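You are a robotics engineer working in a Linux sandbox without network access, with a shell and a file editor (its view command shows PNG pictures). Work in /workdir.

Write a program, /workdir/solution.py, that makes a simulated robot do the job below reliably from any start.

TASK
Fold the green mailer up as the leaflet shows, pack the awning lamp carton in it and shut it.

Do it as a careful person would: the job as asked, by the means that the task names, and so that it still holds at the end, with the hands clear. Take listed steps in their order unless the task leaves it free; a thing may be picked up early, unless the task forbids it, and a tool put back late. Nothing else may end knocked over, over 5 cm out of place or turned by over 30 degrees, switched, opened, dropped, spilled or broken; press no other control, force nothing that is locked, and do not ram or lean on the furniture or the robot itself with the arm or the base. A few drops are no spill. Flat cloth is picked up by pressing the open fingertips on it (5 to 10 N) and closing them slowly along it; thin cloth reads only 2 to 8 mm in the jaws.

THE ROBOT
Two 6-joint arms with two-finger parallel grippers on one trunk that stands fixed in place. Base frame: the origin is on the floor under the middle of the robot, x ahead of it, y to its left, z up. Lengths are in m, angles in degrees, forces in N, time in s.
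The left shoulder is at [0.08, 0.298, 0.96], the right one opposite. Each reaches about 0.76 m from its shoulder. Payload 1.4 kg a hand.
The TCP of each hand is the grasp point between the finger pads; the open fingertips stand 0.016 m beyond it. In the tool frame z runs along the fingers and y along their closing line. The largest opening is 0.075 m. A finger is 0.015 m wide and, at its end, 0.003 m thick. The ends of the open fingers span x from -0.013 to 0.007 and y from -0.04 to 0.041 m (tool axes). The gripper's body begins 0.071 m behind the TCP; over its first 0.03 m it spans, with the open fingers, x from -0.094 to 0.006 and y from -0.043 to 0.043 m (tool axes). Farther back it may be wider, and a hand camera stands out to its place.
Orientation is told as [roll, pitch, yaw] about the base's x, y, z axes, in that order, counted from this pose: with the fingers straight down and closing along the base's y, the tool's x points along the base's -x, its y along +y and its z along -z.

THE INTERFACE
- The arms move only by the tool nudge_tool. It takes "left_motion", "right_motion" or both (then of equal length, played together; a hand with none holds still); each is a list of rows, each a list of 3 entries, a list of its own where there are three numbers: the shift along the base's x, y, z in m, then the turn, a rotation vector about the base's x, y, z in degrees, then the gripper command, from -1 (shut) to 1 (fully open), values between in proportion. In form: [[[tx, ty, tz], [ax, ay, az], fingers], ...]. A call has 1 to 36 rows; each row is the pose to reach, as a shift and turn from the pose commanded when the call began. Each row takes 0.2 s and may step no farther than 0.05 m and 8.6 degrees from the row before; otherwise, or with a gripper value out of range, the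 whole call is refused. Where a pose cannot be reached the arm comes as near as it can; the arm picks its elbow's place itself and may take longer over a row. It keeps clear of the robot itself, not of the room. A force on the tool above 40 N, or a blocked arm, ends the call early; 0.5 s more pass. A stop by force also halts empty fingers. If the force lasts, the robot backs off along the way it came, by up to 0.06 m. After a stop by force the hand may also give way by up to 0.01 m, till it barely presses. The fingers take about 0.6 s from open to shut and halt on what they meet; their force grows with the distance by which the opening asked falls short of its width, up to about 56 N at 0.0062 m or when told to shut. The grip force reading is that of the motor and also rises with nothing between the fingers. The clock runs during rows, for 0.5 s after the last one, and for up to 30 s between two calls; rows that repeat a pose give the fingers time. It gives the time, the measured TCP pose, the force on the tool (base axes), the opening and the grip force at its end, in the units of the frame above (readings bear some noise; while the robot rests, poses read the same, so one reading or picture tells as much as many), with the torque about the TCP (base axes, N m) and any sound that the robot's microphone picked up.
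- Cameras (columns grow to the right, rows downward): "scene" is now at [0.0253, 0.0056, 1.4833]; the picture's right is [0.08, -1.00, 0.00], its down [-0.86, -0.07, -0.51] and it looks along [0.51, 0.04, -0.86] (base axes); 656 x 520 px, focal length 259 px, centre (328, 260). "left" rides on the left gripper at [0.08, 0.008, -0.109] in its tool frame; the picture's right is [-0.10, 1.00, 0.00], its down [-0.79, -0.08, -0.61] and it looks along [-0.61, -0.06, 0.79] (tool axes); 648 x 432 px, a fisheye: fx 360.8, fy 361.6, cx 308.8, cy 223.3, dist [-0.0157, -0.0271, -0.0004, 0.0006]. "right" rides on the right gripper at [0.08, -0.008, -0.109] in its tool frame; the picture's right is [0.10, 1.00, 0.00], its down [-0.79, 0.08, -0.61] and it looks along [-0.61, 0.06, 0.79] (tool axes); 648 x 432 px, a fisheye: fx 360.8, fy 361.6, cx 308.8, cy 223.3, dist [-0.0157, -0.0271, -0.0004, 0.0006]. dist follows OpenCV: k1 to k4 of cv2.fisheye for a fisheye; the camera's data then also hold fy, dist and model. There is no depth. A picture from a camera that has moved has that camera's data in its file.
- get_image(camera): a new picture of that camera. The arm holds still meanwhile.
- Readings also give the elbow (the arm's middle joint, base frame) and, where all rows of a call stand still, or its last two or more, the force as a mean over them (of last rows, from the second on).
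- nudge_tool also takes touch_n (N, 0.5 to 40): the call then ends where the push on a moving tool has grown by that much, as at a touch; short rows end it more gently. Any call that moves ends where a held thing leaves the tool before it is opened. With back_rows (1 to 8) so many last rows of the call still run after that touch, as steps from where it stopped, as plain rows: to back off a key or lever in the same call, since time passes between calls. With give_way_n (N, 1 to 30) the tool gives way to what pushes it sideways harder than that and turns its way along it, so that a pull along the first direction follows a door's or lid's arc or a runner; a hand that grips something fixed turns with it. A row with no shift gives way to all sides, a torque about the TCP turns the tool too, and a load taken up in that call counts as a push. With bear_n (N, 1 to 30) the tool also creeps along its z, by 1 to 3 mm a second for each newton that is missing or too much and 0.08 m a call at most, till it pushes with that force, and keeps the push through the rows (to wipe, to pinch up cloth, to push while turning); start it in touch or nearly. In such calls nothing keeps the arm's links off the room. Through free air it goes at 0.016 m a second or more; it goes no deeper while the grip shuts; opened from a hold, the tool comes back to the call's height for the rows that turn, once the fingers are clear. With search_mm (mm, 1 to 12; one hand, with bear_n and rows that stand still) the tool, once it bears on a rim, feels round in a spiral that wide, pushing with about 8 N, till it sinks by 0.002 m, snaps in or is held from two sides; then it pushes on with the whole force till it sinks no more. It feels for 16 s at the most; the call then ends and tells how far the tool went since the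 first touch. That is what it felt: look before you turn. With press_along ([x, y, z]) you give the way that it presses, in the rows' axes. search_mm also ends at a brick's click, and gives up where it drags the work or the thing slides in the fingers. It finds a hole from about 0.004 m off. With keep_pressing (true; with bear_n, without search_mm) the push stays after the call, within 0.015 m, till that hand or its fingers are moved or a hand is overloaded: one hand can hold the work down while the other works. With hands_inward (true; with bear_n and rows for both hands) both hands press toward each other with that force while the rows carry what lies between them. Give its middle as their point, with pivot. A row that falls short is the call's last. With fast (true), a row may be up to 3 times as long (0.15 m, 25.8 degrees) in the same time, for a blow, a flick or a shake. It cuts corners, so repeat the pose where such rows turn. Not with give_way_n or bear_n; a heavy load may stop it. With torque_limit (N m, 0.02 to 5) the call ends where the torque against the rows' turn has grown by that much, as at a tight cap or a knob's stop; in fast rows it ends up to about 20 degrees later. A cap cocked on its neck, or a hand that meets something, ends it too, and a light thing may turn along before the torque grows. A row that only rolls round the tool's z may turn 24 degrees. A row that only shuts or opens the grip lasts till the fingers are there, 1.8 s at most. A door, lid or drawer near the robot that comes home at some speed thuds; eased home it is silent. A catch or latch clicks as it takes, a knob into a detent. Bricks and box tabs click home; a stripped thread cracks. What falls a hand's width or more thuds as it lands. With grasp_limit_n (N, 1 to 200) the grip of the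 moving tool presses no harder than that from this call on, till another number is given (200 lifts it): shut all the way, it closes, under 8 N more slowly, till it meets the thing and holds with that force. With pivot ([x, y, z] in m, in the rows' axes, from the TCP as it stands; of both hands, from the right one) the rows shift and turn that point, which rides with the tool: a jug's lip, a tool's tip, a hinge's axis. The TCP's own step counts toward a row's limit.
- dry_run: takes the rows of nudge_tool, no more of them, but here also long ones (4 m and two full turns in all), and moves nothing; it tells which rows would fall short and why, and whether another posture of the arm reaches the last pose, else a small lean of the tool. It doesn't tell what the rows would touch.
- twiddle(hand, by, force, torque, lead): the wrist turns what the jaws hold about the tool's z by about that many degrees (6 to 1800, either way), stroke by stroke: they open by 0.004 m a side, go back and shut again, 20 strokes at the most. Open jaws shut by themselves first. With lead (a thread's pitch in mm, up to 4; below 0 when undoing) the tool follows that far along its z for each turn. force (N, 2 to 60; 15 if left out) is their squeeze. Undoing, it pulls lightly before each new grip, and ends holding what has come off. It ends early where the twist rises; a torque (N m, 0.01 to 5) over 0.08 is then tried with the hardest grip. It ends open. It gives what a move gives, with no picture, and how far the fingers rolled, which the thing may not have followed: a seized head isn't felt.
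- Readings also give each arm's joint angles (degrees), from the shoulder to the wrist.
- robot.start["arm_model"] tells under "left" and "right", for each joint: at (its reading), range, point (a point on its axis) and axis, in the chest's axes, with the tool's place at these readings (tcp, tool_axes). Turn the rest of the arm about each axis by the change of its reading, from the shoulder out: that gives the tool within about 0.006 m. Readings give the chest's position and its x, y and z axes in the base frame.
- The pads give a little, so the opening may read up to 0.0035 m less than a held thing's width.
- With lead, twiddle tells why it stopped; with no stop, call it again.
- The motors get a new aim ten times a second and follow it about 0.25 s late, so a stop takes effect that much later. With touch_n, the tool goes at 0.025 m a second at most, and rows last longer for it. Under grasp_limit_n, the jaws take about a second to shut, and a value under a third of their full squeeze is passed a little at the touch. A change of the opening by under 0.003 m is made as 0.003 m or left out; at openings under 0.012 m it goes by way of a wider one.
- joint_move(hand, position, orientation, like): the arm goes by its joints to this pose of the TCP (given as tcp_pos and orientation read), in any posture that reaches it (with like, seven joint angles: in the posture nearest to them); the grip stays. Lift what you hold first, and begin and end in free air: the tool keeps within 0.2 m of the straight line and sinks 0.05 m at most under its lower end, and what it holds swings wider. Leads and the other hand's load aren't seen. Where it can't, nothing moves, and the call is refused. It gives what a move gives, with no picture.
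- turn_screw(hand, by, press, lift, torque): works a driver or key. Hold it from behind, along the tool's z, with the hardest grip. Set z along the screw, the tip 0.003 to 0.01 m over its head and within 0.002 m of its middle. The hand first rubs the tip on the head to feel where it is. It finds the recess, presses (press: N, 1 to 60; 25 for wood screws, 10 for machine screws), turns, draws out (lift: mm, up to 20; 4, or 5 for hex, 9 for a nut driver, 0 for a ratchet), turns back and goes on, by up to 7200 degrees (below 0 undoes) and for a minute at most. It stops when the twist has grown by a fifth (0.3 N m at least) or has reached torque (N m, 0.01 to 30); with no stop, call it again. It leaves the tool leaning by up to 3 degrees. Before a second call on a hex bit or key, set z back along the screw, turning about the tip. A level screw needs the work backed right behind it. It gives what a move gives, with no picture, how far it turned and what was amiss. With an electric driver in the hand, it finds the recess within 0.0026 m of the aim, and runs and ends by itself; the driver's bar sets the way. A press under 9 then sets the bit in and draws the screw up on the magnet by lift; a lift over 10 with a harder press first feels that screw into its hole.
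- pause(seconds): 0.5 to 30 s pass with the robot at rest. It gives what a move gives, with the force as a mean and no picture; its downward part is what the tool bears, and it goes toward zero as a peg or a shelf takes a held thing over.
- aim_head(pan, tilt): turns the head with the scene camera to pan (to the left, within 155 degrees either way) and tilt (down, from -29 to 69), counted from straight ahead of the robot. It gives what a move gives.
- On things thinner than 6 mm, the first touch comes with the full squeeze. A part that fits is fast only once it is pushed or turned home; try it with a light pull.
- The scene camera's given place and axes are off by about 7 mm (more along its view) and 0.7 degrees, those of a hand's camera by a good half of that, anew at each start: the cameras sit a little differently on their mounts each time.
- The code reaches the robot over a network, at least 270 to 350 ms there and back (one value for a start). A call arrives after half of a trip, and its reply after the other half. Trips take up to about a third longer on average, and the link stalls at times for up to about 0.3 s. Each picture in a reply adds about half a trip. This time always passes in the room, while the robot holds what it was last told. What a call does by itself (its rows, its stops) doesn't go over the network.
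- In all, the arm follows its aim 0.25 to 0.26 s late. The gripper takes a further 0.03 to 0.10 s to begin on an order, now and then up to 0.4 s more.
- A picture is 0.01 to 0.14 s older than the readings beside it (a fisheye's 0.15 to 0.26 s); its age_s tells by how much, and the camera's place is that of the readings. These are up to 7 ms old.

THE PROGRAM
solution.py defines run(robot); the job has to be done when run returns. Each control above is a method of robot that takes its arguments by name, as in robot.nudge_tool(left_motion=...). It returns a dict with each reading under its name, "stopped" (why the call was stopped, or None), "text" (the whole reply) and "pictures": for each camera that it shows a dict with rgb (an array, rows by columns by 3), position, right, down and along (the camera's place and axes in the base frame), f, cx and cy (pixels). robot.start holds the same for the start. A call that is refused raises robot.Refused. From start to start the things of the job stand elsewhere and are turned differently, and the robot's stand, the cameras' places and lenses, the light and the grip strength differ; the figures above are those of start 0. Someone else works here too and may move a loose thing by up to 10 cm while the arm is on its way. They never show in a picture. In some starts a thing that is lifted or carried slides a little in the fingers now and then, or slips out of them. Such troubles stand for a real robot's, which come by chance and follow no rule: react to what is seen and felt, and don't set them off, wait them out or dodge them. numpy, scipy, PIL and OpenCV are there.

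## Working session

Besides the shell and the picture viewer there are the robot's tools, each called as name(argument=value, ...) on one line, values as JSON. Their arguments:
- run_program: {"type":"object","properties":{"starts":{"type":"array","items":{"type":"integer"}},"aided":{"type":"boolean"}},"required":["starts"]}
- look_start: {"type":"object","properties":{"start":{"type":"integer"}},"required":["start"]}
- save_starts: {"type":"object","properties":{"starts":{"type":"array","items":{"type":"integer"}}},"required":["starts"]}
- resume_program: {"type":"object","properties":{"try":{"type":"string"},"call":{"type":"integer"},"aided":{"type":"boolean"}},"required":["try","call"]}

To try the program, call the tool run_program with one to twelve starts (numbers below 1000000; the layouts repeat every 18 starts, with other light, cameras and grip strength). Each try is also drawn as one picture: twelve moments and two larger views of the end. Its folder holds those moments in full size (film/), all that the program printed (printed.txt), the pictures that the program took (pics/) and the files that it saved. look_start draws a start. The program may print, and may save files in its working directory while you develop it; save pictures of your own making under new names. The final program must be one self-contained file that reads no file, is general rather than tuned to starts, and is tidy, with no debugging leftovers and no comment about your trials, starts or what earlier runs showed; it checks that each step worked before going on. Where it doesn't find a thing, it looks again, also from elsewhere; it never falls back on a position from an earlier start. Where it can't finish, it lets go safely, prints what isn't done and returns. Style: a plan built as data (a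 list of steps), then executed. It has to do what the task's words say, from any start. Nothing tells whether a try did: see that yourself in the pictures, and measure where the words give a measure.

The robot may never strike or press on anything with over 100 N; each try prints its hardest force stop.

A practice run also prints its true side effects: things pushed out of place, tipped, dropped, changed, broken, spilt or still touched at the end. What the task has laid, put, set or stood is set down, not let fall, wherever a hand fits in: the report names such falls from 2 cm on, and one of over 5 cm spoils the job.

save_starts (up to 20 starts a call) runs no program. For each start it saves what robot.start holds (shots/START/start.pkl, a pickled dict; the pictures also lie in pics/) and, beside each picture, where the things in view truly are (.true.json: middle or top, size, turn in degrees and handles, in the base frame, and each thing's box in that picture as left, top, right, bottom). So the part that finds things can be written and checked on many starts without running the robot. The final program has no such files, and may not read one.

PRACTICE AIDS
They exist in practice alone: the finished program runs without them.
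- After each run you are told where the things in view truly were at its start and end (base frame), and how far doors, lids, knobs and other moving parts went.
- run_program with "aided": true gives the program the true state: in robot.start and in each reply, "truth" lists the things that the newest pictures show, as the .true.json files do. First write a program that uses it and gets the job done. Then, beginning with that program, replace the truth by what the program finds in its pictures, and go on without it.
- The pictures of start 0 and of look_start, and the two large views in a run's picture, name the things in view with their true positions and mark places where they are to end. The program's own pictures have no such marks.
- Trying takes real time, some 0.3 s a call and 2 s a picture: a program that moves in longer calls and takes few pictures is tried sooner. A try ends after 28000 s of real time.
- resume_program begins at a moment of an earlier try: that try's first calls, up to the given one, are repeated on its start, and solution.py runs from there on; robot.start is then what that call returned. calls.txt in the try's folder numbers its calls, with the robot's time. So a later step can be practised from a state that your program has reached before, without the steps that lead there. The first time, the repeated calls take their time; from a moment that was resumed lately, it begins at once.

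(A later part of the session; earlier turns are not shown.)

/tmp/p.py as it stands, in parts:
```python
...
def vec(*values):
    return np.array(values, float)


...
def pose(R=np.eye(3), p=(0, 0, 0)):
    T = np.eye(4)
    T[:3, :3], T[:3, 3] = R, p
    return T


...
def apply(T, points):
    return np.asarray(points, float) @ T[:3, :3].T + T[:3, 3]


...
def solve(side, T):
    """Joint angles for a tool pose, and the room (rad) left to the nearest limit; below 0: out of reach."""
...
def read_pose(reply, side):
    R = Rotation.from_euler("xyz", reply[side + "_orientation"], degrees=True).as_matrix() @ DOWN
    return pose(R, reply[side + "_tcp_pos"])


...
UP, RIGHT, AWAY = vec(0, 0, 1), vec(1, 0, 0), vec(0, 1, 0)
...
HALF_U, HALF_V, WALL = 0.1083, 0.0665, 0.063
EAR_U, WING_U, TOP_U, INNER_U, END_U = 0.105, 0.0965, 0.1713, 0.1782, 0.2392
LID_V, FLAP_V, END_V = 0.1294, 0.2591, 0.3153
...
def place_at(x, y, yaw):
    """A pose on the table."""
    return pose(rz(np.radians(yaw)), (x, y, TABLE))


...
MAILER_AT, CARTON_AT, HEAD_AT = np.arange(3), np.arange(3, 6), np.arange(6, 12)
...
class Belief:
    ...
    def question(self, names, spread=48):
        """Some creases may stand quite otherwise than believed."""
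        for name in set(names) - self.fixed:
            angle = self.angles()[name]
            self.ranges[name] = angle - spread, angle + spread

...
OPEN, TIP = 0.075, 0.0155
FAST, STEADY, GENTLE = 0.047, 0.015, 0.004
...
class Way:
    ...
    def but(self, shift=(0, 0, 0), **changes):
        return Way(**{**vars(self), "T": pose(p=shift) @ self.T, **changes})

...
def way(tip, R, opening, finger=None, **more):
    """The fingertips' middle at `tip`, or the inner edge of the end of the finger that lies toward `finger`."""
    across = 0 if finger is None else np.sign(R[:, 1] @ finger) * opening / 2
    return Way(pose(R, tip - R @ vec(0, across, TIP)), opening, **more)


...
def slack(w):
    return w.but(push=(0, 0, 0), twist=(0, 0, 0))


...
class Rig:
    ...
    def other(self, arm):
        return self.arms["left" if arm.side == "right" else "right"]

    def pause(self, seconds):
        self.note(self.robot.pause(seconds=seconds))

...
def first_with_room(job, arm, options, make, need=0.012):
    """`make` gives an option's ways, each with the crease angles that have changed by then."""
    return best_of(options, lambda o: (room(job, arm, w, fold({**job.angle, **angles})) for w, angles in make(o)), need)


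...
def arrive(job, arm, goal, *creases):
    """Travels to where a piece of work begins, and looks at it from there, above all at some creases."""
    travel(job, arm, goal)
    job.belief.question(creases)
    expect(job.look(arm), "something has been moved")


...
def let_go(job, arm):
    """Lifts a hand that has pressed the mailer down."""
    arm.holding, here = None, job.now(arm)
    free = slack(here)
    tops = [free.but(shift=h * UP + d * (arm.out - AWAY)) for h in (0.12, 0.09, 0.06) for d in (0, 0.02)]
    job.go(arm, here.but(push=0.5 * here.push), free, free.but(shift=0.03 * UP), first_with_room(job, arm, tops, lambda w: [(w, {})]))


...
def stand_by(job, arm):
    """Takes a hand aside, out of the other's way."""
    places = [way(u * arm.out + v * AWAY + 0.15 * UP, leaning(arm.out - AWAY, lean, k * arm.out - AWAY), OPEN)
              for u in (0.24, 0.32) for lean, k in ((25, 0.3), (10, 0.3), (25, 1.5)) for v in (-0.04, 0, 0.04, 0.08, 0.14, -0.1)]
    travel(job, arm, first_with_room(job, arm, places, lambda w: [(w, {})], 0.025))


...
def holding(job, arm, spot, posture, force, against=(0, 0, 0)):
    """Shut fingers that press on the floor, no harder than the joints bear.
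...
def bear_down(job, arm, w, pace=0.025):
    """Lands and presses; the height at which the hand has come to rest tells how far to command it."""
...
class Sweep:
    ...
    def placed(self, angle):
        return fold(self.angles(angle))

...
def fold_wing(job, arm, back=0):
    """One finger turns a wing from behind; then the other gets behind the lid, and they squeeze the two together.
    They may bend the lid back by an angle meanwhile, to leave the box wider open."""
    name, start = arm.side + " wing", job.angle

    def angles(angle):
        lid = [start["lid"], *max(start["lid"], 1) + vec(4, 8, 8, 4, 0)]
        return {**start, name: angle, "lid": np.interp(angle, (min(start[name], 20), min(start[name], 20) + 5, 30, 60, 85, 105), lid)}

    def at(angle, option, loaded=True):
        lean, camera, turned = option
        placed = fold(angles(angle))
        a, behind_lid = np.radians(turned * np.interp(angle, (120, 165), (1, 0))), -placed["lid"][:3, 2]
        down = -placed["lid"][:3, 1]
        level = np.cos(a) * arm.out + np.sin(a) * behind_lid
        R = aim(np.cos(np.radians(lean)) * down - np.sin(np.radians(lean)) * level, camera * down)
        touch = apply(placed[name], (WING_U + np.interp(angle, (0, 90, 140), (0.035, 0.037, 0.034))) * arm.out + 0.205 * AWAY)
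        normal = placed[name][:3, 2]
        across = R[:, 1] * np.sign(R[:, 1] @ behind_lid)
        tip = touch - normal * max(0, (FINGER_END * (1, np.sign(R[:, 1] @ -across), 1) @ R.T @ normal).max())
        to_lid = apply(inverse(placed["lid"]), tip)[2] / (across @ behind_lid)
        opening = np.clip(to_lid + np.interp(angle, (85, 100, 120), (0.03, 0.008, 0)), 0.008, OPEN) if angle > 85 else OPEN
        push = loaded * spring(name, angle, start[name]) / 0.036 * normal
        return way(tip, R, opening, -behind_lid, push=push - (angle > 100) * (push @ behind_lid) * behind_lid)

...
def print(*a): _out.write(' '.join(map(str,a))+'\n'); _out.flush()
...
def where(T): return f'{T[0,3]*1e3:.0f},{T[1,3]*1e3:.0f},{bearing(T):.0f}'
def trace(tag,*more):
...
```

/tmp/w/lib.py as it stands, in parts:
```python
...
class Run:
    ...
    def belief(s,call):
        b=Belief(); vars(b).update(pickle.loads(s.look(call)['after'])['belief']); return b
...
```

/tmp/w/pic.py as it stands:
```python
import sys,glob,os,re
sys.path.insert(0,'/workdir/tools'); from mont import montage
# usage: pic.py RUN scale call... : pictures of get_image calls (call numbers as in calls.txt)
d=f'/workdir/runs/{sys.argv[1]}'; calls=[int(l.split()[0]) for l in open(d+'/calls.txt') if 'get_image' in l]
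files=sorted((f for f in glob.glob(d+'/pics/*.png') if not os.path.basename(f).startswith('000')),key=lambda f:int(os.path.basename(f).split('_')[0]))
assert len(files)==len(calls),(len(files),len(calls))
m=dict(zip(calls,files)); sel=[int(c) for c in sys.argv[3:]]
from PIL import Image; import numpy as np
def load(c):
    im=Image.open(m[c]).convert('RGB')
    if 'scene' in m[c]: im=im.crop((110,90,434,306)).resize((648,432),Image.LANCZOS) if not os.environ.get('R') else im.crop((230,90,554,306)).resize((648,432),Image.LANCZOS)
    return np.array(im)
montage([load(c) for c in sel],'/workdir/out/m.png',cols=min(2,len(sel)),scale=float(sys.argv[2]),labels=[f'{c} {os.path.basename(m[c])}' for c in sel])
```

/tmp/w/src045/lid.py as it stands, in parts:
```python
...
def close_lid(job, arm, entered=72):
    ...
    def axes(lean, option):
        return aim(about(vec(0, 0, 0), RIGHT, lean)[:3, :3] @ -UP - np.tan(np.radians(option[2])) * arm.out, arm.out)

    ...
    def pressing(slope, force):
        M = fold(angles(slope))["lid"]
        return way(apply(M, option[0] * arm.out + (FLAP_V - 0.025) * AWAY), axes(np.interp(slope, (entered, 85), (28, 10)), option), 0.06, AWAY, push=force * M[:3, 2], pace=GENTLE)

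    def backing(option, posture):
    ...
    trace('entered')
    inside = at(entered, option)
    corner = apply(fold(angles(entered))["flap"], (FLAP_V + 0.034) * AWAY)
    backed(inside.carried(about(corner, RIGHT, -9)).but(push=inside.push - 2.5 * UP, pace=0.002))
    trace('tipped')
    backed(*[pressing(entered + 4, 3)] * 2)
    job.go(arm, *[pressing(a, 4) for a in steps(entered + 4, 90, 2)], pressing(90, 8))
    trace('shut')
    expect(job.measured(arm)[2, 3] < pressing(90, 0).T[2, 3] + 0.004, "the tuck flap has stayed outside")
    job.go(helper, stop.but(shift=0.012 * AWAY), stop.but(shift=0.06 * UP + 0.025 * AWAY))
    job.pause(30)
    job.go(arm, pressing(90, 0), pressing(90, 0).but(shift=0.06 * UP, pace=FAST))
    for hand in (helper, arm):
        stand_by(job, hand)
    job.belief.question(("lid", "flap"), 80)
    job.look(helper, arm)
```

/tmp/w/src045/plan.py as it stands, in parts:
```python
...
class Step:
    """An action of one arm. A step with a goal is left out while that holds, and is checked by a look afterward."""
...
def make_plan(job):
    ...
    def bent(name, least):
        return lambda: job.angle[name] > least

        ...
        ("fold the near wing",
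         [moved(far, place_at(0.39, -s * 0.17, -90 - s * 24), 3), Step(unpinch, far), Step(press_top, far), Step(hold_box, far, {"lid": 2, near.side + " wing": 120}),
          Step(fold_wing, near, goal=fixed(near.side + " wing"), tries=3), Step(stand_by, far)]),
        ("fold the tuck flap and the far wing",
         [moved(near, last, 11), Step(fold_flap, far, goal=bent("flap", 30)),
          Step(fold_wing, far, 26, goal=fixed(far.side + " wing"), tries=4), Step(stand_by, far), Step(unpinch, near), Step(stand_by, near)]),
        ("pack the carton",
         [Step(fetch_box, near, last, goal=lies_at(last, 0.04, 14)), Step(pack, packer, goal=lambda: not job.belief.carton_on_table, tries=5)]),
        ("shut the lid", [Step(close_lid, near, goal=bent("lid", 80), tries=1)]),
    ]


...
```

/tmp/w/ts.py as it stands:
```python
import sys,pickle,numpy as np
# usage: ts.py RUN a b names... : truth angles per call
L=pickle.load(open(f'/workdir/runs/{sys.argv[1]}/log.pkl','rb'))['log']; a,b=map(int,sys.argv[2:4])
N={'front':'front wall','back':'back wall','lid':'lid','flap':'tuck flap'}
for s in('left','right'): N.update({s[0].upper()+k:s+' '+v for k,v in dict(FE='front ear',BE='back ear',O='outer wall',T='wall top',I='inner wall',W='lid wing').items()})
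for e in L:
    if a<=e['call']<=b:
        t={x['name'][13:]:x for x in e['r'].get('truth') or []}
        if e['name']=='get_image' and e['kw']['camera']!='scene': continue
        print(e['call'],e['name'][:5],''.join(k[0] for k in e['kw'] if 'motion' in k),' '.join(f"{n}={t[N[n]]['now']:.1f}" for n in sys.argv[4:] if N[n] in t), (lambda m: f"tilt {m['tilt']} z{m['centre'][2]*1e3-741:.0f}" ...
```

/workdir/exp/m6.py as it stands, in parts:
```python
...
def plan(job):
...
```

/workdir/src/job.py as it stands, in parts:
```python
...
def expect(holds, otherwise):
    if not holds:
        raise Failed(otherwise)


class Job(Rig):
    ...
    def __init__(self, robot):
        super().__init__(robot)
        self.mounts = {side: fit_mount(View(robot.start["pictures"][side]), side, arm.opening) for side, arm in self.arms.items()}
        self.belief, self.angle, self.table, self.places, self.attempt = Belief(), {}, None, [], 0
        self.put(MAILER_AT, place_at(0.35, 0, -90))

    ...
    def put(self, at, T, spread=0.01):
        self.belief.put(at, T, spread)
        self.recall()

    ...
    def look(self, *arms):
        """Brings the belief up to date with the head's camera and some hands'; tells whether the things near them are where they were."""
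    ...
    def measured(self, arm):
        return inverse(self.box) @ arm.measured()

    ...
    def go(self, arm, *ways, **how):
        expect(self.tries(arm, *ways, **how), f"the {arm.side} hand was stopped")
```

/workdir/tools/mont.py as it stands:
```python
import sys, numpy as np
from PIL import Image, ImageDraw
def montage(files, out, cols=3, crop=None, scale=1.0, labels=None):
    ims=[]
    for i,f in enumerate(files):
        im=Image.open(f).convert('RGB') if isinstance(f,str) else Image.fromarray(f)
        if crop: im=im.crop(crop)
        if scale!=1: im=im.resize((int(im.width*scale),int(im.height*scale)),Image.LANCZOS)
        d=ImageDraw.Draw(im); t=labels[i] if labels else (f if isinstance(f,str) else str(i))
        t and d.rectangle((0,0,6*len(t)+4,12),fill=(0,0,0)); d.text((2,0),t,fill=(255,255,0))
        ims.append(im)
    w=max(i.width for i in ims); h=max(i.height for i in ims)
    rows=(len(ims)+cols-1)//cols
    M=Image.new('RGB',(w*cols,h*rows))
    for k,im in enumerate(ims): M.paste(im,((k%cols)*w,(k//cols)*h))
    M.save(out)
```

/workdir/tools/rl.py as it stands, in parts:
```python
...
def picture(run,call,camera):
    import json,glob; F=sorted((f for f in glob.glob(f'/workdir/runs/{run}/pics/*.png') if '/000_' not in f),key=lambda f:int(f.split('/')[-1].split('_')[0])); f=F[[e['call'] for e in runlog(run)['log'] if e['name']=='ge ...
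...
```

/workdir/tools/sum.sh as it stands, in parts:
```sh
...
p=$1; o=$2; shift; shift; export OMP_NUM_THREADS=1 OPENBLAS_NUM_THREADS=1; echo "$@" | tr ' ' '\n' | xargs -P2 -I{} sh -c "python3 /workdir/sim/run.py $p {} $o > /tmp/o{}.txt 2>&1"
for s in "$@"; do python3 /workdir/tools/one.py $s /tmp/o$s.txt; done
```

View /workdir/out/m.png

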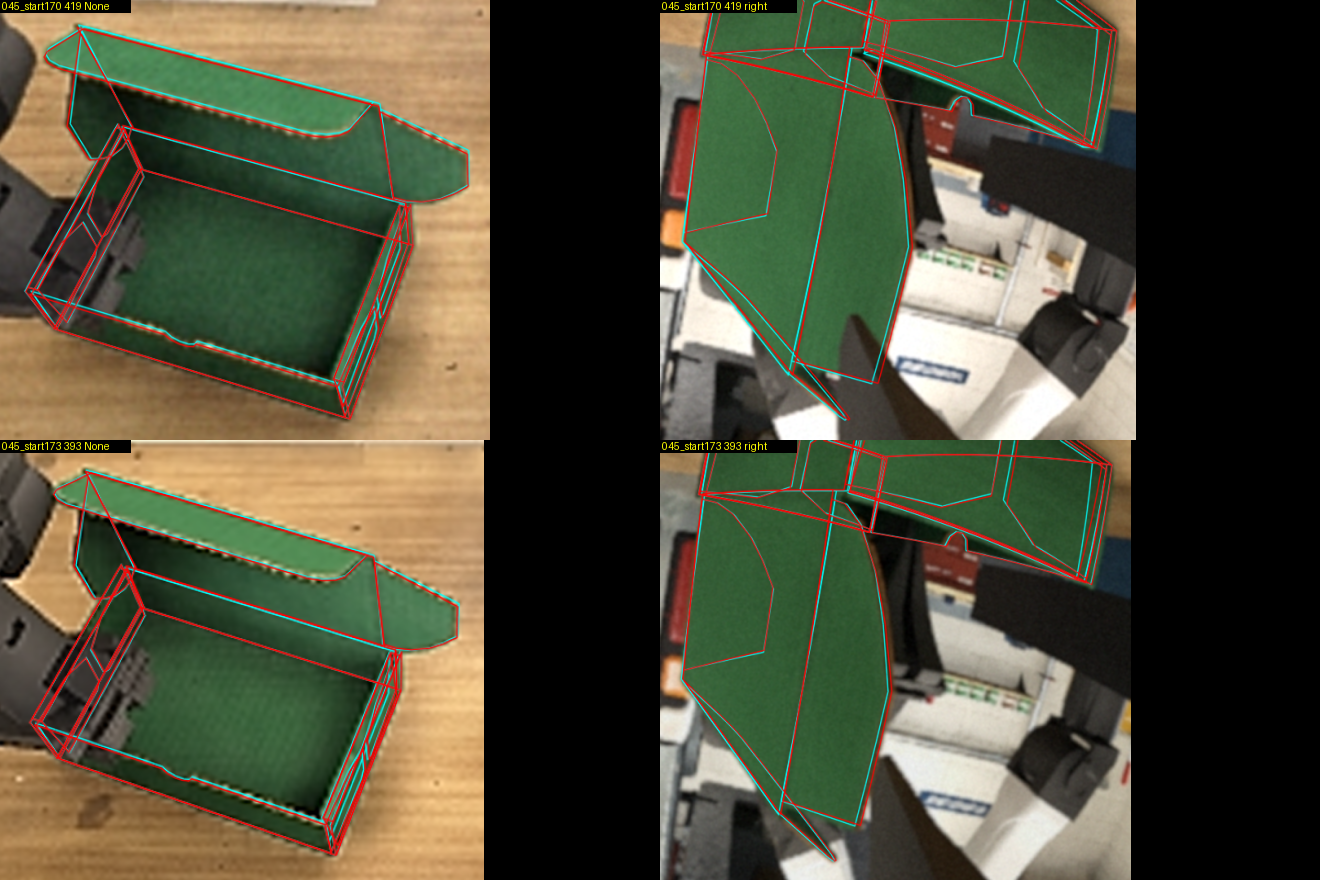

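```bash
cd /workdir; grep -l "wing has slipped" /tmp/b/* | tr '\n' ' '; echo; for f in /tmp/b/*; do awk '/STAGE 11/,/STAGE 12/' $f | grep -E "turned" | sed 's/@[^ ]* //' | cut -c1-130; done | head -20; sed -n 1,40p src/folds.py; ls /tmp/snap | grep _11 | tr '\n' ' '
```

```text
/tmp/b/o1.txt /tmp/b/o11.txt /tmp/b/o12.txt /tmp/b/o8.txt 
  turned (80, 1, 8) [383] 745s tilt(3, 3) l[-94,57,145]w46 r[49,-68,43]w2 lid=-2 LW=95
  turned (80, 1, 8) [431] 821s l[-50,-66,35]w2 r[97,58,142]w46 lid=-1 RW=90
  turned (80, 1, 8) [390] 752s tilt(2, 3) l[-52,-66,33]w2 r[87,62,153]w46 lid=19 flap=57 RW=17
  turned (80, 1, 15) [398] 767s tilt(1, 3) l[-52,-66,32]w2 r[94,46,141]w47 flap=61 RW=97
  turned (80, 1, 8) [391] 743s tilt(1, 2) l[-49,-67,43]w2 r[95,52,143]w46 lid=1 RW=93
  turned (80, 1, 8) [366] 717s l[-49,-66,34]w2 r[100,55,142]w46 lid=-0 flap=60 RW=84
  turned (80, 1, 15) [367] 718s tilt(1, 2) l[-52,-66,31]w2 r[95,53,143]w47 lid=4 flap=62 RW=93
  turned (80, 1, 8) [414] 790s l[-51,-66,34]w2 r[101,67,142]w46 lid=4 flap=62 RW=76
  turned (80, 1, 15) [392] 755s l[-49,-66,35]w2 r[91,56,143]w47 lid=-1 RW=95
  turned (80, 1, 8) [405] 770s tilt(1, 1) l[-48,-67,43]w2 r[94,54,141]w46 lid=0 RW=95
  turned (80, 1, 15) [391] 760s l[-53,-65,31]w2 r[95,56,145]w47 lid=3 flap=62 LW=101 RW=88
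  turned (80, 1, 15) [381] 735s tilt(1, 2) l[-54,-65,31]w2 r[96,55,144]w47 lid=-1 flap=61 RW=88
  turned (80, 1, 15) [389] 747s tilt(1, 2) l[-53,-66,31]w2 r[89,53,142]w47 


# How stiff the creases are, in N m for each radian.
CREASE_STIFFNESS = {"front": 0.3, "back": 0.34, "lid": 0.28, "flap": 0.26, "ear": 0.058, "outer": 0.133, "wing": 0.12}


def rest_after(angle):
    """Where a crease springs back to."""
    return 0.59 * max(0, angle - 15)


def spring(name, angle, start):
    """The moment with which a crease resists when it is folded on from where it rested."""
    sense = np.sign(angle - start)
    bent = sense * angle - max(sense * start, 0.59 * (sense * angle - 15))
    return sense * CREASE_STIFFNESS[name.split()[-1]] * np.radians(bent + min(5, bent))


# Points on the shut fingers, from their tip. The profile gives z, the x of their back, and their half thickness.
FINGER_PROFILE = np.array([(-0.07, -0.094, 0.027), (-0.055, -0.075, 0.025), (-0.033, -0.045, 0.016), (-0.0111, -0.026, 0.0073),
                           (0.016, -0.0076, 0.0025)])
SHUT_FINGERS = np.array([(x, side * np.interp(z, *FINGER_PROFILE[:, [0, 2]].T), z - TIP) for z in np.linspace(-0.07, 0.016, 44)
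                         for x in np.linspace(np.interp(z, *FINGER_PROFILE[:, :2].T), 0.006, 9) for side in (-1, 1)]
                        + [(x, y, z - TIP) for x in np.linspace(-0.094, 0.006, 6) for y in (-0.043, 0.043) for z in (-0.071, -0.08, -0.09)])


def behind(names, angles, point, R, sense=1):
    """Where the tip of shut fingers is when they touch panels from outside, as near to a point of the first as can be."""
    placed = fold(angles)
    tip, normal = apply(placed[names[0]], point), sense * placed[names[0]][:3, 2]
    sunk = 0.0
    for name in names:
        points = apply(inverse(placed[name]), tip + SHUT_FINGERS @ R.T)
        sunk = max([sunk, *CARD / 2 + sense * (points[MAILER.beside(name, points) < 0, 2] - CARD / 2)])
    return tip - sunk * normal, normal


def fold_along(job, arm, at, stages, fine, waits, most=2.8):
    """Follows a course in stages and waits at its end; `at` gives a loaded way and the direction in which it advances.
    Where the hand trails, the card is stiffer than thought, and it pushes harder; where the card yields, it pushes less."""
0_11.pkl 10_11.pkl 11_11.pkl 12_11.pkl 13_11.pkl 14_11.pkl 15_11.pkl 16_11.pkl 17_11.pkl 1_11.pkl 2_11.pkl 3_11.pkl 5_11.pkl 6_11.pkl 7_11.pkl 8_11.pkl 9_11.pkl 
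```

```bash
cd /workdir; python3 - <<'E'
exec(open('/tmp/w/lib.py').read())
for name,calls in (('045_start170',(421,422,423)),('045_start173',(387,388,389,395,396,397)),('045_start178',(377,378,379))):
    R=Run(name)
    for c in calls:
        e=R.log[c]; r=e['r']
        print(name[-3:],c,e['name'],len(e['kw'].get('right_motion',[])),'F',r.get('right_wrist_force'),'LF',r.get('left_wrist_force'),'dq',np.round(np.degrees(e['want']['right'][0])-np.degrees(solve('right',read_pose(r,'right'))[0]),1),'push',e['want']['right'][2].round(1),{t['name'][13:]:t['now'] for t in r['truth'] if t['name'][13:] in('lid','right lid wing','left lid wing','back wall','tuck flap')}.values())
E
```

```text
Traceback (most recent call last):
  File "<stdin>", line 6, in <module>
  File "<string>", line 126, in read_pose
KeyError: 'right_orientation'
```

```bash
cd /workdir; cat > /tmp/w/wing2d.py <<'E'
import numpy as np
rad=np.radians
def spring(k,a,start):
    b=a-max(start,0.59*(a-15)); return k*rad(b+min(5,b))
def simulate(lidtab,rtab,lever,lid0,w0,N=400,seed=0,kl=1.0):
    g=np.random.default_rng(seed)
    common=np.exp(g.normal(0,0.15,N)); kw=0.12*common*np.exp(g.normal(0,0.08,N)); kL=0.28*kl*common*np.exp(g.normal(0,0.08,N))
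    cw=0.006*np.exp(g.normal(0,0.15,N)); cu=0.002*np.ones(N); eu=g.normal(0,0.0025,N); ew=g.normal(0,0.0035,N); L=lever+g.normal(0,0.003,N)
    th=np.full(N,rad(w0)); ph=np.full(N,rad(lid0)); rt=th.copy(); rp=ph.copy()
    A=np.r_[w0,np.arange(w0+6,101,6)]; C=[]
    for a in A:
        l=lidtab(a,lid0,w0); r=np.interp(a,*rtab); F=spring(0.12,a,w0)/r
        C.append((r*np.cos(rad(a))-0.002*F*np.sin(rad(a)), lever*np.sin(rad(l))+r*np.sin(rad(a))+0.006*F*np.cos(rad(a))))
    C=np.array([(C[0][0],C[0][1]-0.014),*C]); T=7000; t=np.linspace(0,len(C)-1,T); cmd=np.c_[np.interp(t,range(len(C)),C[:,0]),np.interp(t,range(len(C)),C[:,1])]
    u=cmd[0,0]+eu; w=cmd[0,1]+ew; anchor=np.full(N,0.036); lost=np.zeros(N,bool); stuck=lost.copy(); rmax=np.zeros(N); rmin=np.ones(N); pm=ph.copy()
    def M(k,a,r):
        b=a-r; return k*(b+np.clip(b,-rad(5),rad(5)))
    for c in cmd:
        du,dw=u,w-L*np.sin(ph); r=du*np.cos(th)+dw*np.sin(th); pen=-du*np.sin(th)+dw*np.cos(th)
        n=np.maximum(pen,0)*3000*~lost; f=np.clip(3000*(r-anchor),-0.5*n,0.5*n); anchor=r-f/3000
        lost|=(r>0.054)&(n>0); stuck|=(r<0.008)&(n>0); rmax=np.maximum(rmax,r*(n>0)); rmin=np.minimum(rmin,np.where(n>0,r,1))
        Fu,Fw=-n*np.sin(th)+f*np.cos(th),n*np.cos(th)+f*np.sin(th)
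        u=u+((c[0]+eu-u)/cu-Fu)/12000; w=w+((c[1]+ew-w)/cw-Fw)/12000
        th=th+(n*np.maximum(r,0)-M(kw,th,rt))/(12000*0.04**2); ph=ph+(Fw*L-M(kL,ph,rp))/(12000*0.07**2)
        rt=np.maximum(rt,0.59*(th-rad(15))); rp=np.maximum(rp,0.59*(ph-rad(15))); pm=np.maximum(pm,ph)
    ok=(th>rad(70))&~lost&~stuck
    return f"ok {ok.mean():.2f} lost {lost.mean():.2f} r {np.median(rmin)*1e3:.0f}..{np.median(rmax)*1e3:.0f} lidmax {np.degrees(np.median(pm)):.0f}"
def old(a,l0,w0): return np.interp(a,(min(w0,20),min(w0,20)+5,30,60,85,105),[l0,*max(l0,1)+np.array((4,8,8,4,0))])
def tab(*v): return lambda a,l0,w0: np.interp(a,(min(w0,20),min(w0,20)+5,30,60,85,105),[l0,*max(l0,1)+np.array(v)])
if __name__=='__main__':
    for kl in (1,0.8,0.65):
        print('kl',kl,'old',simulate(old,((0,90),(.035,.037)),0.076,-8,0,kl=kl),'|',simulate(old,((0,90),(.035,.037)),0.076,2,5,kl=kl))
        for name,lt,rt,lev in (('a',tab(6,12,10,3,0),((0,90),(.040,.037)),0.068),('b',tab(7,14,12,4,0),((0,60,90),(.040,.040,.037)),0.068),('c',tab(7,14,12,4,0),((0,60,90),(.043,.042,.038)),0.066),('d',tab(8,17,15,5,0),((0,60,90),(.040,.040,.037)),0.068)):
            print('   ',name,simulate(lt,rt,lev,-8,0,kl=kl),'|',simulate(lt,rt,lev,2,5,kl=kl))
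E
time python3 /tmp/w/wing2d.py
```

```text
kl 1 old ok 0.83 lost 0.00 r 34..35 lidmax 12 | ok 0.75 lost 0.00 r 33..35 lidmax 16
    a ok 1.00 lost 0.00 r 40..40 lidmax 10 | ok 0.99 lost 0.00 r 39..39 lidmax 13
    b ok 1.00 lost 0.00 r 40..40 lidmax 12 | ok 1.00 lost 0.00 r 40..40 lidmax 15
    c ok 0.99 lost 0.01 r 43..43 lidmax 11 | ok 1.00 lost 0.00 r 42..43 lidmax 14
    d ok 0.99 lost 0.01 r 40..40 lidmax 15 | ok 1.00 lost 0.00 r 40..40 lidmax 17
kl 0.8 old ok 0.32 lost 0.00 r -8..35 lidmax 29 | ok 0.33 lost 0.00 r -7..35 lidmax 29
    a ok 0.93 lost 0.00 r 39..40 lidmax 13 | ok 0.93 lost 0.00 r 39..39 lidmax 15
    b ok 0.98 lost 0.00 r 39..40 lidmax 15 | ok 0.98 lost 0.00 r 39..40 lidmax 17
    c ok 1.00 lost 0.00 r 43..43 lidmax 13 | ok 1.00 lost 0.00 r 42..43 lidmax 16
    d ok 0.99 lost 0.00 r 40..40 lidmax 18 | ok 1.00 lost 0.00 r 40..40 lidmax 18
kl 0.65 old ok 0.05 lost 0.00 r -9..35 lidmax 32 | ok 0.07 lost 0.00 r -8..35 lidmax 32
    a ok 0.60 lost 0.00 r 36..40 lidmax 18 | ok 0.63 lost 0.00 r 35..39 lidmax 19
    b ok 0.77 lost 0.00 r 38..40 lidmax 19 | ok 0.83 lost 0.00 r 38..40 lidmax 19
    c ok 0.92 lost 0.00 r 42..43 lidmax 16 | ok 0.94 lost 0.00 r 42..43 lidmax 17
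    d ok 0.87 lost 0.00 r 39..40 lidmax 20 | ok 0.91 lost 0.00 r 39..40 lidmax 21
real	0m27.885s
user	0m27.904s
sys	0m0.040s
```

```bash
cd /workdir; python3 - <<'E'
import sys; sys.path.insert(0,'/workdir/tools'); from ed import sub
sub('src/lid.py',("""        lid = [start["lid"], *max(start["lid"], 1) + vec(4, 8, 8, 4, 0)]
""","""        lid = [start["lid"], *np.clip(start["lid"], 1, 3) + vec(7, 14, 12, 4, 0) * (1 + 0.25 * (job.attempt % 3))]
"""),
("""        touch = apply(placed[name], (WING_U + np.interp(angle, (0, 90, 140), (0.035, 0.037, 0.034))) * arm.out + 0.205 * AWAY)
""","""        lever = np.interp(angle, (60, 90, 140), (0.042, 0.038, 0.034))
        touch = apply(placed[name], (WING_U + lever) * arm.out + np.interp(angle, (60, 120), (0.197, 0.205)) * AWAY)
"""),
("spring(name, angle, start[name]) / 0.036 * normal","spring(name, angle, start[name]) / lever * normal"),
("""One finger turns a wing from behind; then""","""One finger turns a wing from behind, and the lid yields a little; then"""))
E
tools/bx.sh /tmp/p.py; cat tools/sum.sh; (time tools/sum.sh /tmp/p.py "frm=11 upto=12 recover=0" 1 8 11 0 2 3) 2>&1 | tail -12; grep -h -E "turned|squeezed" /tmp/o{1,8,11,0,2,3}.txt | sed 's/@[^ ]* //' | cut -c1-140
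```

```text
#!/bin/bash
# usage: sum.sh prog "opts" starts... : one line per start
p=$1; o=$2; shift; shift; export OMP_NUM_THREADS=1 OPENBLAS_NUM_THREADS=1; echo "$@" | tr ' ' '\n' | xargs -P2 -I{} sh -c "python3 /workdir/sim/run.py $p {} $o > /tmp/o{}.txt 2>&1"
for s in "$@"; do python3 /workdir/tools/one.py $s /tmp/o$s.txt; done
1 OK lid=-11 flap=60 LW=105 RW=102 carton [451,-33,16] -130 783s |  
8 OK lid=-6 flap=62 LW=101 RW=102 carton [195,392,16] 156 775s |  
11 OK lid=-8 flap=60 LW=98 RW=102 carton [411,99,16] -28 801s | fold_flap: the jaws have missed the card 
0 OK lid=-6 flap=59 LW=100 RW=101 carton [328,336,16] 50 821s | fold_flap: the jaws have missed the card 
2 OK lid=-7 flap=58 LW=100 RW=101 carton [374,97,16] -116 795s |  
3 OK lid=-10 flap=61 LW=100 RW=104 carton [382,96,16] 63 799s |  

real	1m48.956s
user	3m19.844s
sys	0m2.798s
  turned (80, 1, 8) [383] 745s tilt(3, 4) l[-97,52,135]w47 r[49,-68,43]w2 lid=3 flap=65 LW=89
  squeezed [384] 749s tilt(3, 3) l[-81,62,135]w4 r[48,-68,44]w2 lid=-4 LW=176
  turned (80, 1, 8) [381] 736s tilt(1, 2) l[-54,-66,32]w2 r[96,54,138]w47 lid=-2 flap=61 RW=93
  squeezed [382] 740s l[-53,-65,30]w2 r[87,64,140]w4 RW=175
  turned (80, 1, 8) [398] 762s tilt(1, 3) l[-52,-66,32]w2 r[97,53,141]w47 lid=-2 flap=59 RW=95
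  squeezed [399] 766s tilt(1, 1) l[-52,-65,31]w2 r[84,64,143]w4 lid=1 RW=176
  turned (80, 1, 8) [419] 781s l[-52,-66,34]w2 r[94,54,138]w47 flap=57 RW=93
  squeezed [420] 785s l[-52,-66,35]w2 r[83,65,139]w4 lid=-1 RW=176
  turned (80, 1, 15) [392] 755s l[-49,-66,35]w2 r[91,51,140]w48 lid=-4 RW=93
  squeezed [393] 759s l[-48,-66,35]w2 r[80,63,142]w4 lid=-0 flap=58 RW=176
  turned (80, 1, 8) [423] 760s tilt(1, 2) l[-53,-66,31]w2 r[91,57,139]w47 lid=-4 flap=58 RW=102
  squeezed [424] 763s tilt(1, 1) l[-52,-66,30]w2 r[78,64,140]w4 lid=-1 RW=176
```

```bash
cd /workdir; awk '/STAGE 13/,0' runs/045_start177/log.txt | cut -c1-200; for s in 164 166 171 172 173 175 176 177 178 179; do grep -E "tipped|  shut" runs/045_start$s/log.txt | sed 's/@[^ ]* //' | cut -c1-120 | tr '\n' ' '; echo; done
```

```text
STAGE 13 shut the lid
== close_lid l [438] 912s @380,141,-109  
    look 440 l [421,133] box[2,-15]+1 LT:90/94 LI:90/85 RT:93/82 RI:93/97 
  lowered (-0.02, 14, 18) (120, 45, 0.005) [443] 929s @380,141,-109 l[21,-47,148]w45 lid=40 flap=84
    look 445 r [309,169,301,169] box[2,-16]+1 LT:90/94 LI:90/85 RT:93/82 RI:93/97 flap:78/84 
  backs [448] 938s @380,140,-109 l[21,-48,147]w45 r[32,54,36]w0 
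  turned [449] 942s @380,140,-109 l[19,-47,115]w40 r[28,50,39]w0 lid=55 flap=115
  entered [450] 948s @380,141,-109 l[18,-51,81]w47 r[29,51,38]w0 lid=76
   TEXT 451 stopped in row 3 (left hand): the held thing left the tool
  tipped [452] 951s @386,139,-110 l[18,-51,80]w46 r[28,50,39]w0 
  shut [454] 956s @366,143,-113 l[20,-57,68]w59 r[24,65,42]w0 front=86 lid=86 flap=93
close_lid: the tuck flap has stayed outside
    look 455 l [130,86,100,140] box[2,2]+2 LT:90/94 LI:90/86 RT:93/82 RI:93/97 lid:92/85 flap:84/94 
The mailer is folded, packed and shut.
END LO=90 LI=86 RO=90 RI=97 front=88 back=89 LW=103 lid=85 flap=94 RW=103 carton [5,2,19] -13 970s
real 4513 cpu 68
  tipped [432] 918s tilt(8, 10) l[15,-26,88]w46 r[23,68,40]w0 lid=80   shut [434] 923s l[20,-54,60]w60 r[19,81,41]w0 lid=91 flap=89 
  tipped [458] 1020s tilt(3, 4) l[18,-31,83]w47 r[28,66,42]w0 lid=78   shut [460] 1026s l[24,-59,59]w60 r[26,76,44]w0 lid=91 flap=89 
  tipped [431] 944s tilt(8, 10) l[17,-36,86]w45 r[32,57,36]w0 lid=79   shut [433] 950s l[19,-67,58]w61 r[31,70,37]w0 lid=91 flap=89 
  tipped [503] 1068s tilt(8, 10) l[19,-23,86]w46 r[31,70,39]w0 lid=79   shut [505] 1073s l[21,-51,58]w60 r[28,83,41]w0 lid=91 flap=89 
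  tipped [433] 944s tilt(2, 2) l[19,-14,82]w48 r[27,81,42]w0    shut [435] 950s l[19,-36,58]w58 r[22,97,42]w0 lid=91 flap=89 
  tipped [437] 964s tilt(10, 12) l[23,-26,89]w46 r[32,68,44]w0 lid=79   shut [439] 969s l[25,-54,59]w58 r[31,83,44]w0 lid=91 flap=89 
  tipped [430] 945s tilt(10, 12) l[20,-9,86]w46 r[32,84,39]w0 lid=83   shut [432] 950s l[18,-39,58]w60 r[28,95,40]w0 lid=91 flap=88 
  tipped [452] 951s l[18,-51,80]w46 r[28,50,39]w0    shut [454] 956s l[20,-57,68]w59 r[24,65,42]w0 front=86 lid=86 flap=93 
  tipped [416] 907s tilt(5, 6) l[18,-27,83]w45 r[28,69,38]w0 lid=80   shut [418] 913s l[20,-56,58]w61 r[25,80,39]w0 lid=91 flap=88 
  tipped [461] 1030s tilt(8, 10) l[14,-21,86]w48 r[25,72,44]w0 lid=78   shut [463] 1035s l[17,-51,58]w60 r[22,84,45]w0 lid=91 flap=89 
```

```bash
cd /workdir; ls runs/045_start177 runs/045_start177/film | head -40; python3 /tmp/w/ts.py 045_start177 449 458 front back lid flap LW RW LFE RFE LI RI; python3 /tmp/w/pic.py 045_start177 1.0 456 457
```

```text
runs/045_start177:
calls.txt
film
film.png
log.pkl
log.txt
pics
printed.txt
solution.py

runs/045_start177/film:
00_0s.png
01_131s.png
02_304s.png
03_477s.png
04_599s.png
05_674s.png
06_748s.png
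07_831s.png
08_861s.png
09_884s.png
10_913s.png
11_970s.png
449 nudge lr front=90.5 back=90.8 lid=55.2 flap=115.2 LW=103.1 RW=103.2 LI=85.5 RI=97.3 tilt 0 z2 lF[-1, 2, 6] rF[12, 2, -1]
450 nudge lr front=90.5 back=89.8 lid=75.7 flap=115.2 LW=103.1 RW=103.1 LI=85.5 RI=97.3 tilt 0 z2 lF[-6, 3, 6] rF[12, 1, -2]
451 nudge lr front=90.4 back=88.7 lid=81.9 flap=115.2 LW=103.1 RW=103.1 LI=85.5 RI=97.3 tilt 0 z2 lF[-1, 1, 2] rF[1, 0, 0]
452 nudge lr front=90.4 back=88.9 lid=77.8 flap=115.2 LW=103.1 RW=103.1 LI=85.5 RI=97.3 tilt 0 z2 lF[-12, 4, 5] rF[3, -5, -4]
453 nudge lr front=87.2 back=90.2 lid=77.0 flap=97.6 LW=103.0 RW=103.1 LI=85.5 RI=97.3 tilt 0 z0 lF[5, -1, 2] rF[-2, -1, -1]
454 nudge l front=86.2 back=88.9 lid=86.0 flap=92.8 LW=103.0 RW=103.1 LI=85.5 RI=97.3 tilt 0 z0 lF[-1, 0, 18] rF[0, -1, -1]
455 nudge l front=88.5 back=89.3 lid=84.6 flap=93.6 LW=103.0 RW=103.1 LI=85.5 RI=97.3 tilt 0 z0 lF[0, -1, -3] rF[-1, -1, -2]
456 get_i  front=88.5 back=89.3 lid=84.6 flap=93.6 LW=103.0 RW=103.1 LI=85.5 RI=97.3 tilt 0 z0
458 nudge l front=88.5 back=89.3 lid=84.6 flap=93.6 LW=103.0 RW=103.1 RFE=89.6 LI=85.5 RI=97.3 tilt 0 z0 lF[-2, -4, -2] rF[-1, 0, -1]
```

```bash
cd /workdir; python3 - <<'E'
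import sys; sys.path.insert(0,'/workdir/tools')
from rl import *
a=cv2.imread('runs/045_start177/film/11_970s.png'); print(a.shape)
p=picture('045_start177',456,'scene')['rgb']; q=picture('045_start177',457,'left')['rgb']
montage([np.ascontiguousarray(a[:,:,::-1]),cv2.resize(np.ascontiguousarray(p[220:380,160:400]),None,fx=3,fy=3,interpolation=cv2.INTER_CUBIC),np.ascontiguousarray(q)],'/workdir/out/m.png',cols=2)
E
```

```text
(400, 640, 3)
```

View /workdir/out/m.png

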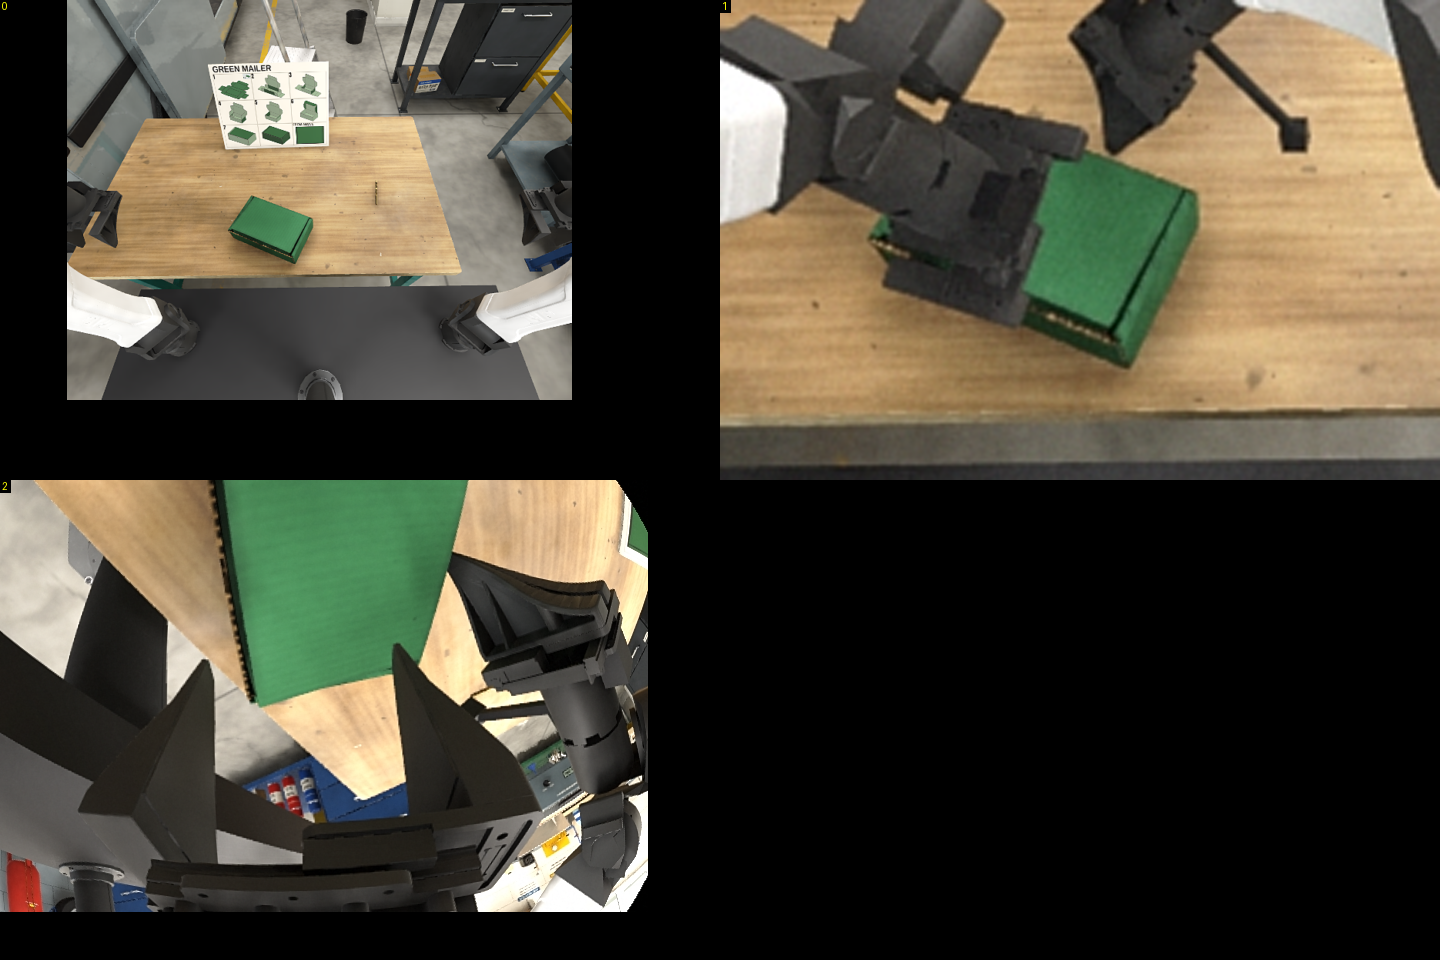

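```bash
cd /workdir; python3 - <<'E'
import sys; sys.path.insert(0,'/workdir/tools'); from ed import sub
sub('src/lid.py',("""        return way(apply(M, option[0] * arm.out + (FLAP_V - 0.025) * AWAY), axes(np.interp(slope, (entered, 85), (28, 10)), option), 0.06, AWAY, push=force * M[:3, 2], pace=GENTLE)
""","""        R, opening = axes(np.interp(slope, (entered, 85), (28, 10)), option), np.interp(slope, (entered + 4, 82), (0.06, OPEN))
        return way(apply(M, option[0] * arm.out + (FLAP_V - 0.022) * AWAY), R, opening, AWAY, push=force * M[:3, 2], pace=GENTLE)
"""),
("""    expect(job.measured(arm)[2, 3] < pressing(90, 0).T[2, 3] + 0.004, "the tuck flap has stayed outside")
    job.go(helper, stop.but(shift=0.012 * AWAY), stop.but(shift=0.06 * UP + 0.025 * AWAY))
    job.pause(30)
    job.go(arm, pressing(90, 0), pressing(90, 0).but(shift=0.06 * UP, pace=FAST))
    for hand in (helper, arm):
        stand_by(job, hand)
    job.belief.question(("lid", "flap"), 80)
    job.look(helper, arm)
""","""    job.go(helper, stop.but(shift=0.012 * AWAY), stop.but(shift=0.06 * UP + 0.025 * AWAY))
    job.put(MAILER_AT, job.box @ pose(p=-0.012 * AWAY), 0.01)
    leave_lid(job, arm, pressing(90, 0))


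def press_lid(job, arm):
    \"\"\"Presses a lid home that has its flap in.\"\"\"
    options = [holding(job, arm, WALL * UP - 0.04 * AWAY, (side, lean, side), 14) for lean in (15, 25) for side in (70, 45, 90)]
    home = first_with_room(job, arm, options, lambda w: [(slack(w).but(shift=h * UP), {}) for h in (0.025, 0.08)])
    arrive(job, arm, slack(home).but(shift=0.08 * UP))
    bear_down(job, arm, home.but(shift=0.005 * UP))
    leave_lid(job, arm, home)


def leave_lid(job, arm, home):
    \"\"\"Gives the creases time to set if the hand has got as low as it should; then looks whether the lid stays down.\"\"\"
    job.lid_home = job.measured(arm)[2, 3] < home.T[2, 3] + 0.003
    trace('home', job.lid_home, round(job.measured(arm)[2, 3] - home.T[2, 3], 4))
    job.pause(30 if job.lid_home else 2)
    let_go(job, arm)
    for hand in (job.other(arm), arm):
        stand_by(job, hand)
    job.belief.question(("lid", "flap"), 80)
    job.look(*job.arms.values())
"""))
sub('src/job.py',("""        self.put(MAILER_AT, place_at(0.35, 0, -90))""","""        self.lid_home = False
        self.put(MAILER_AT, place_at(0.35, 0, -90))"""))
sub('src/plan.py',("""[Step(close_lid, near, goal=bent("lid", 80), tries=1)]""","""[Step(close_lid, near, goal=bent("lid", 72), tries=1), Step(press_lid, near, goal=lambda: job.lid_home and bent("lid", 84)())]"""))
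E
for s in 164 166 171 172 173 175 176 178 179; do grep -B3 "The mailer is folded" runs/045_start$s/log.txt | grep look | sed 's/LT.*RI:[0-9/]*//' | cut -c1-110 | tr '\n' ' '; echo; done; sed -n 1,36p runs/045_start179/log.txt | cut -c1-230
```

```text
    look 439 rl [409,421,377] box[-4,-4]+2 lid:86/92 RT:93/86      look 442 l [408,363] box[-4,-4]+2 lid:85/92 RT:93/86  
    look 465 rl [350,383,349] box[1,-3]+1 lid:86/92      look 468 l [347,354] box[1,-3]+1 lid:85/92  
    look 438 rl [428,419,386] box[4,-10]+0 RI:93/86 LT:90/80 LI:90/99 lid:86/92      look 441 l [429,391] box[4,-10]+0 RI:93/86 LT:90/80 LI:90/99 lid:86/92  
    look 510 rl [423,416,346] box[1,1]+1 lid:86/91 RT:93/83      look 513 l [420,343] box[1,1]+1 lid:86/91 RT:93/83  
    look 440 rl [404,402,365] box[-1,15]-0 lid:86/92      look 443 l [392,384,392,360] box[-1,15]-1 lid:87/92  
    look 444 rl [384,424,400] box[6,-4]-1 lid:86/92 RT:93/87      look 447 l [384,396] box[6,-4]-1 lid:85/92 RT:93/87  
    look 437 rl [424,412,380] box[1,13]-1 lid:86/92 RI:93/98 RT:93/82      look 440 l [410,390] box[1,13]-1 lid:85/92 RI:93/98 RT:93/82  
    look 423 rl [363,378,358] box[-1,0]+1 lid:86/92 RT:93/84      look 426 l [370,383,366,349] box[0,0]+0 RT:93/84  
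    look 468 rl [381,424,385] box[-3,1]+1 LI:90/86 lid:86/92 RI:93/88      look 471 l [380,389] box[-3,1]+1 LI:90/86 lid:86/92 RI:93/88  
    look 5 l [500,459] box[2,-1]-1 carton[-1,-1]+1  
    look 8 r [343,445] box[0,4]+0 carton[0,-3]+1  
      plan left right 0.9 [(0.37, 0.173, -95), (0.41, 0.17, -95)]
STAGE 0 lay the blank out and start its side panels
== set_aside r [10] 18s @394,292,-61  
      aside 0.009
    look 11 r [395,142] box[-1,4]+0 carton[-1,-2]+1  
  taken [15] 34s @394,292,-61 r[381,70,18]w59 
   TEXT 16 stopped in row 9 (right hand): the held thing left the tool
carry: the right hand was stopped
carry: the jaws are empty
carry: the jaws are empty
set_aside: the carton has slipped from the jaws
    look 17 r [400,152] box[0,3]+0 carton[-3,6]+1  
== set_aside r [19] 42s @394,292,-61  
      aside 0.012
    look 20 r [415,149] box[-1,4]+0 carton[-2,-1]+1  
  taken [24] 52s @394,292,-61 r[385,63,26]w56 
    look 26 r [339,123] box[-1,4]+0  
   TEXT 29 stopped in row 6 (right hand): the force on the tool passed its limit at 62 N (the readings are from after the stop) (hand on the robot's body)
  set [29] 65s @394,292,-61 r[422,-317,62]w55 
    look 31 r [339,107] box[-1,4]+0  
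   TEXT 34 right hand SHORT: row 3 (row 3: the arm would meet the robot's body; short by 0.007 m and 1.0 degrees)
   TEXT 35 stopped in row 3 (right hand): the force on the tool passed its limit at 48 N (the readings are from after the stop) (hand on the robot's body)
  set [35] 74s @394,292,-61 r[423,-319,68]w55 
  set [38] 86s @394,292,-61 r[386,56,31]w55 
    look 39 r [424,160] box[-1,4]+0 carton[-3,-2]+1  
== set_aside r [41] 88s @394,292,-61  
      aside 0.016
    look 42 r [424,140] box[-1,4]+0 carton[-2,-2]+1  
  taken [46] 98s @394,292,-61 r[392,43,18]w55 
    look 48 r [339,107] box[-1,4]+0  
  set [51] 112s @394,292,-61 r[452,-267,17]w52 
    look 52 r [388,182] box[-2,5]+0 carton[-4,-1]+1  
== park r [54] 114s @394,292,-61  
== pry l left back ear [55] 120s @394,292,-61  
```

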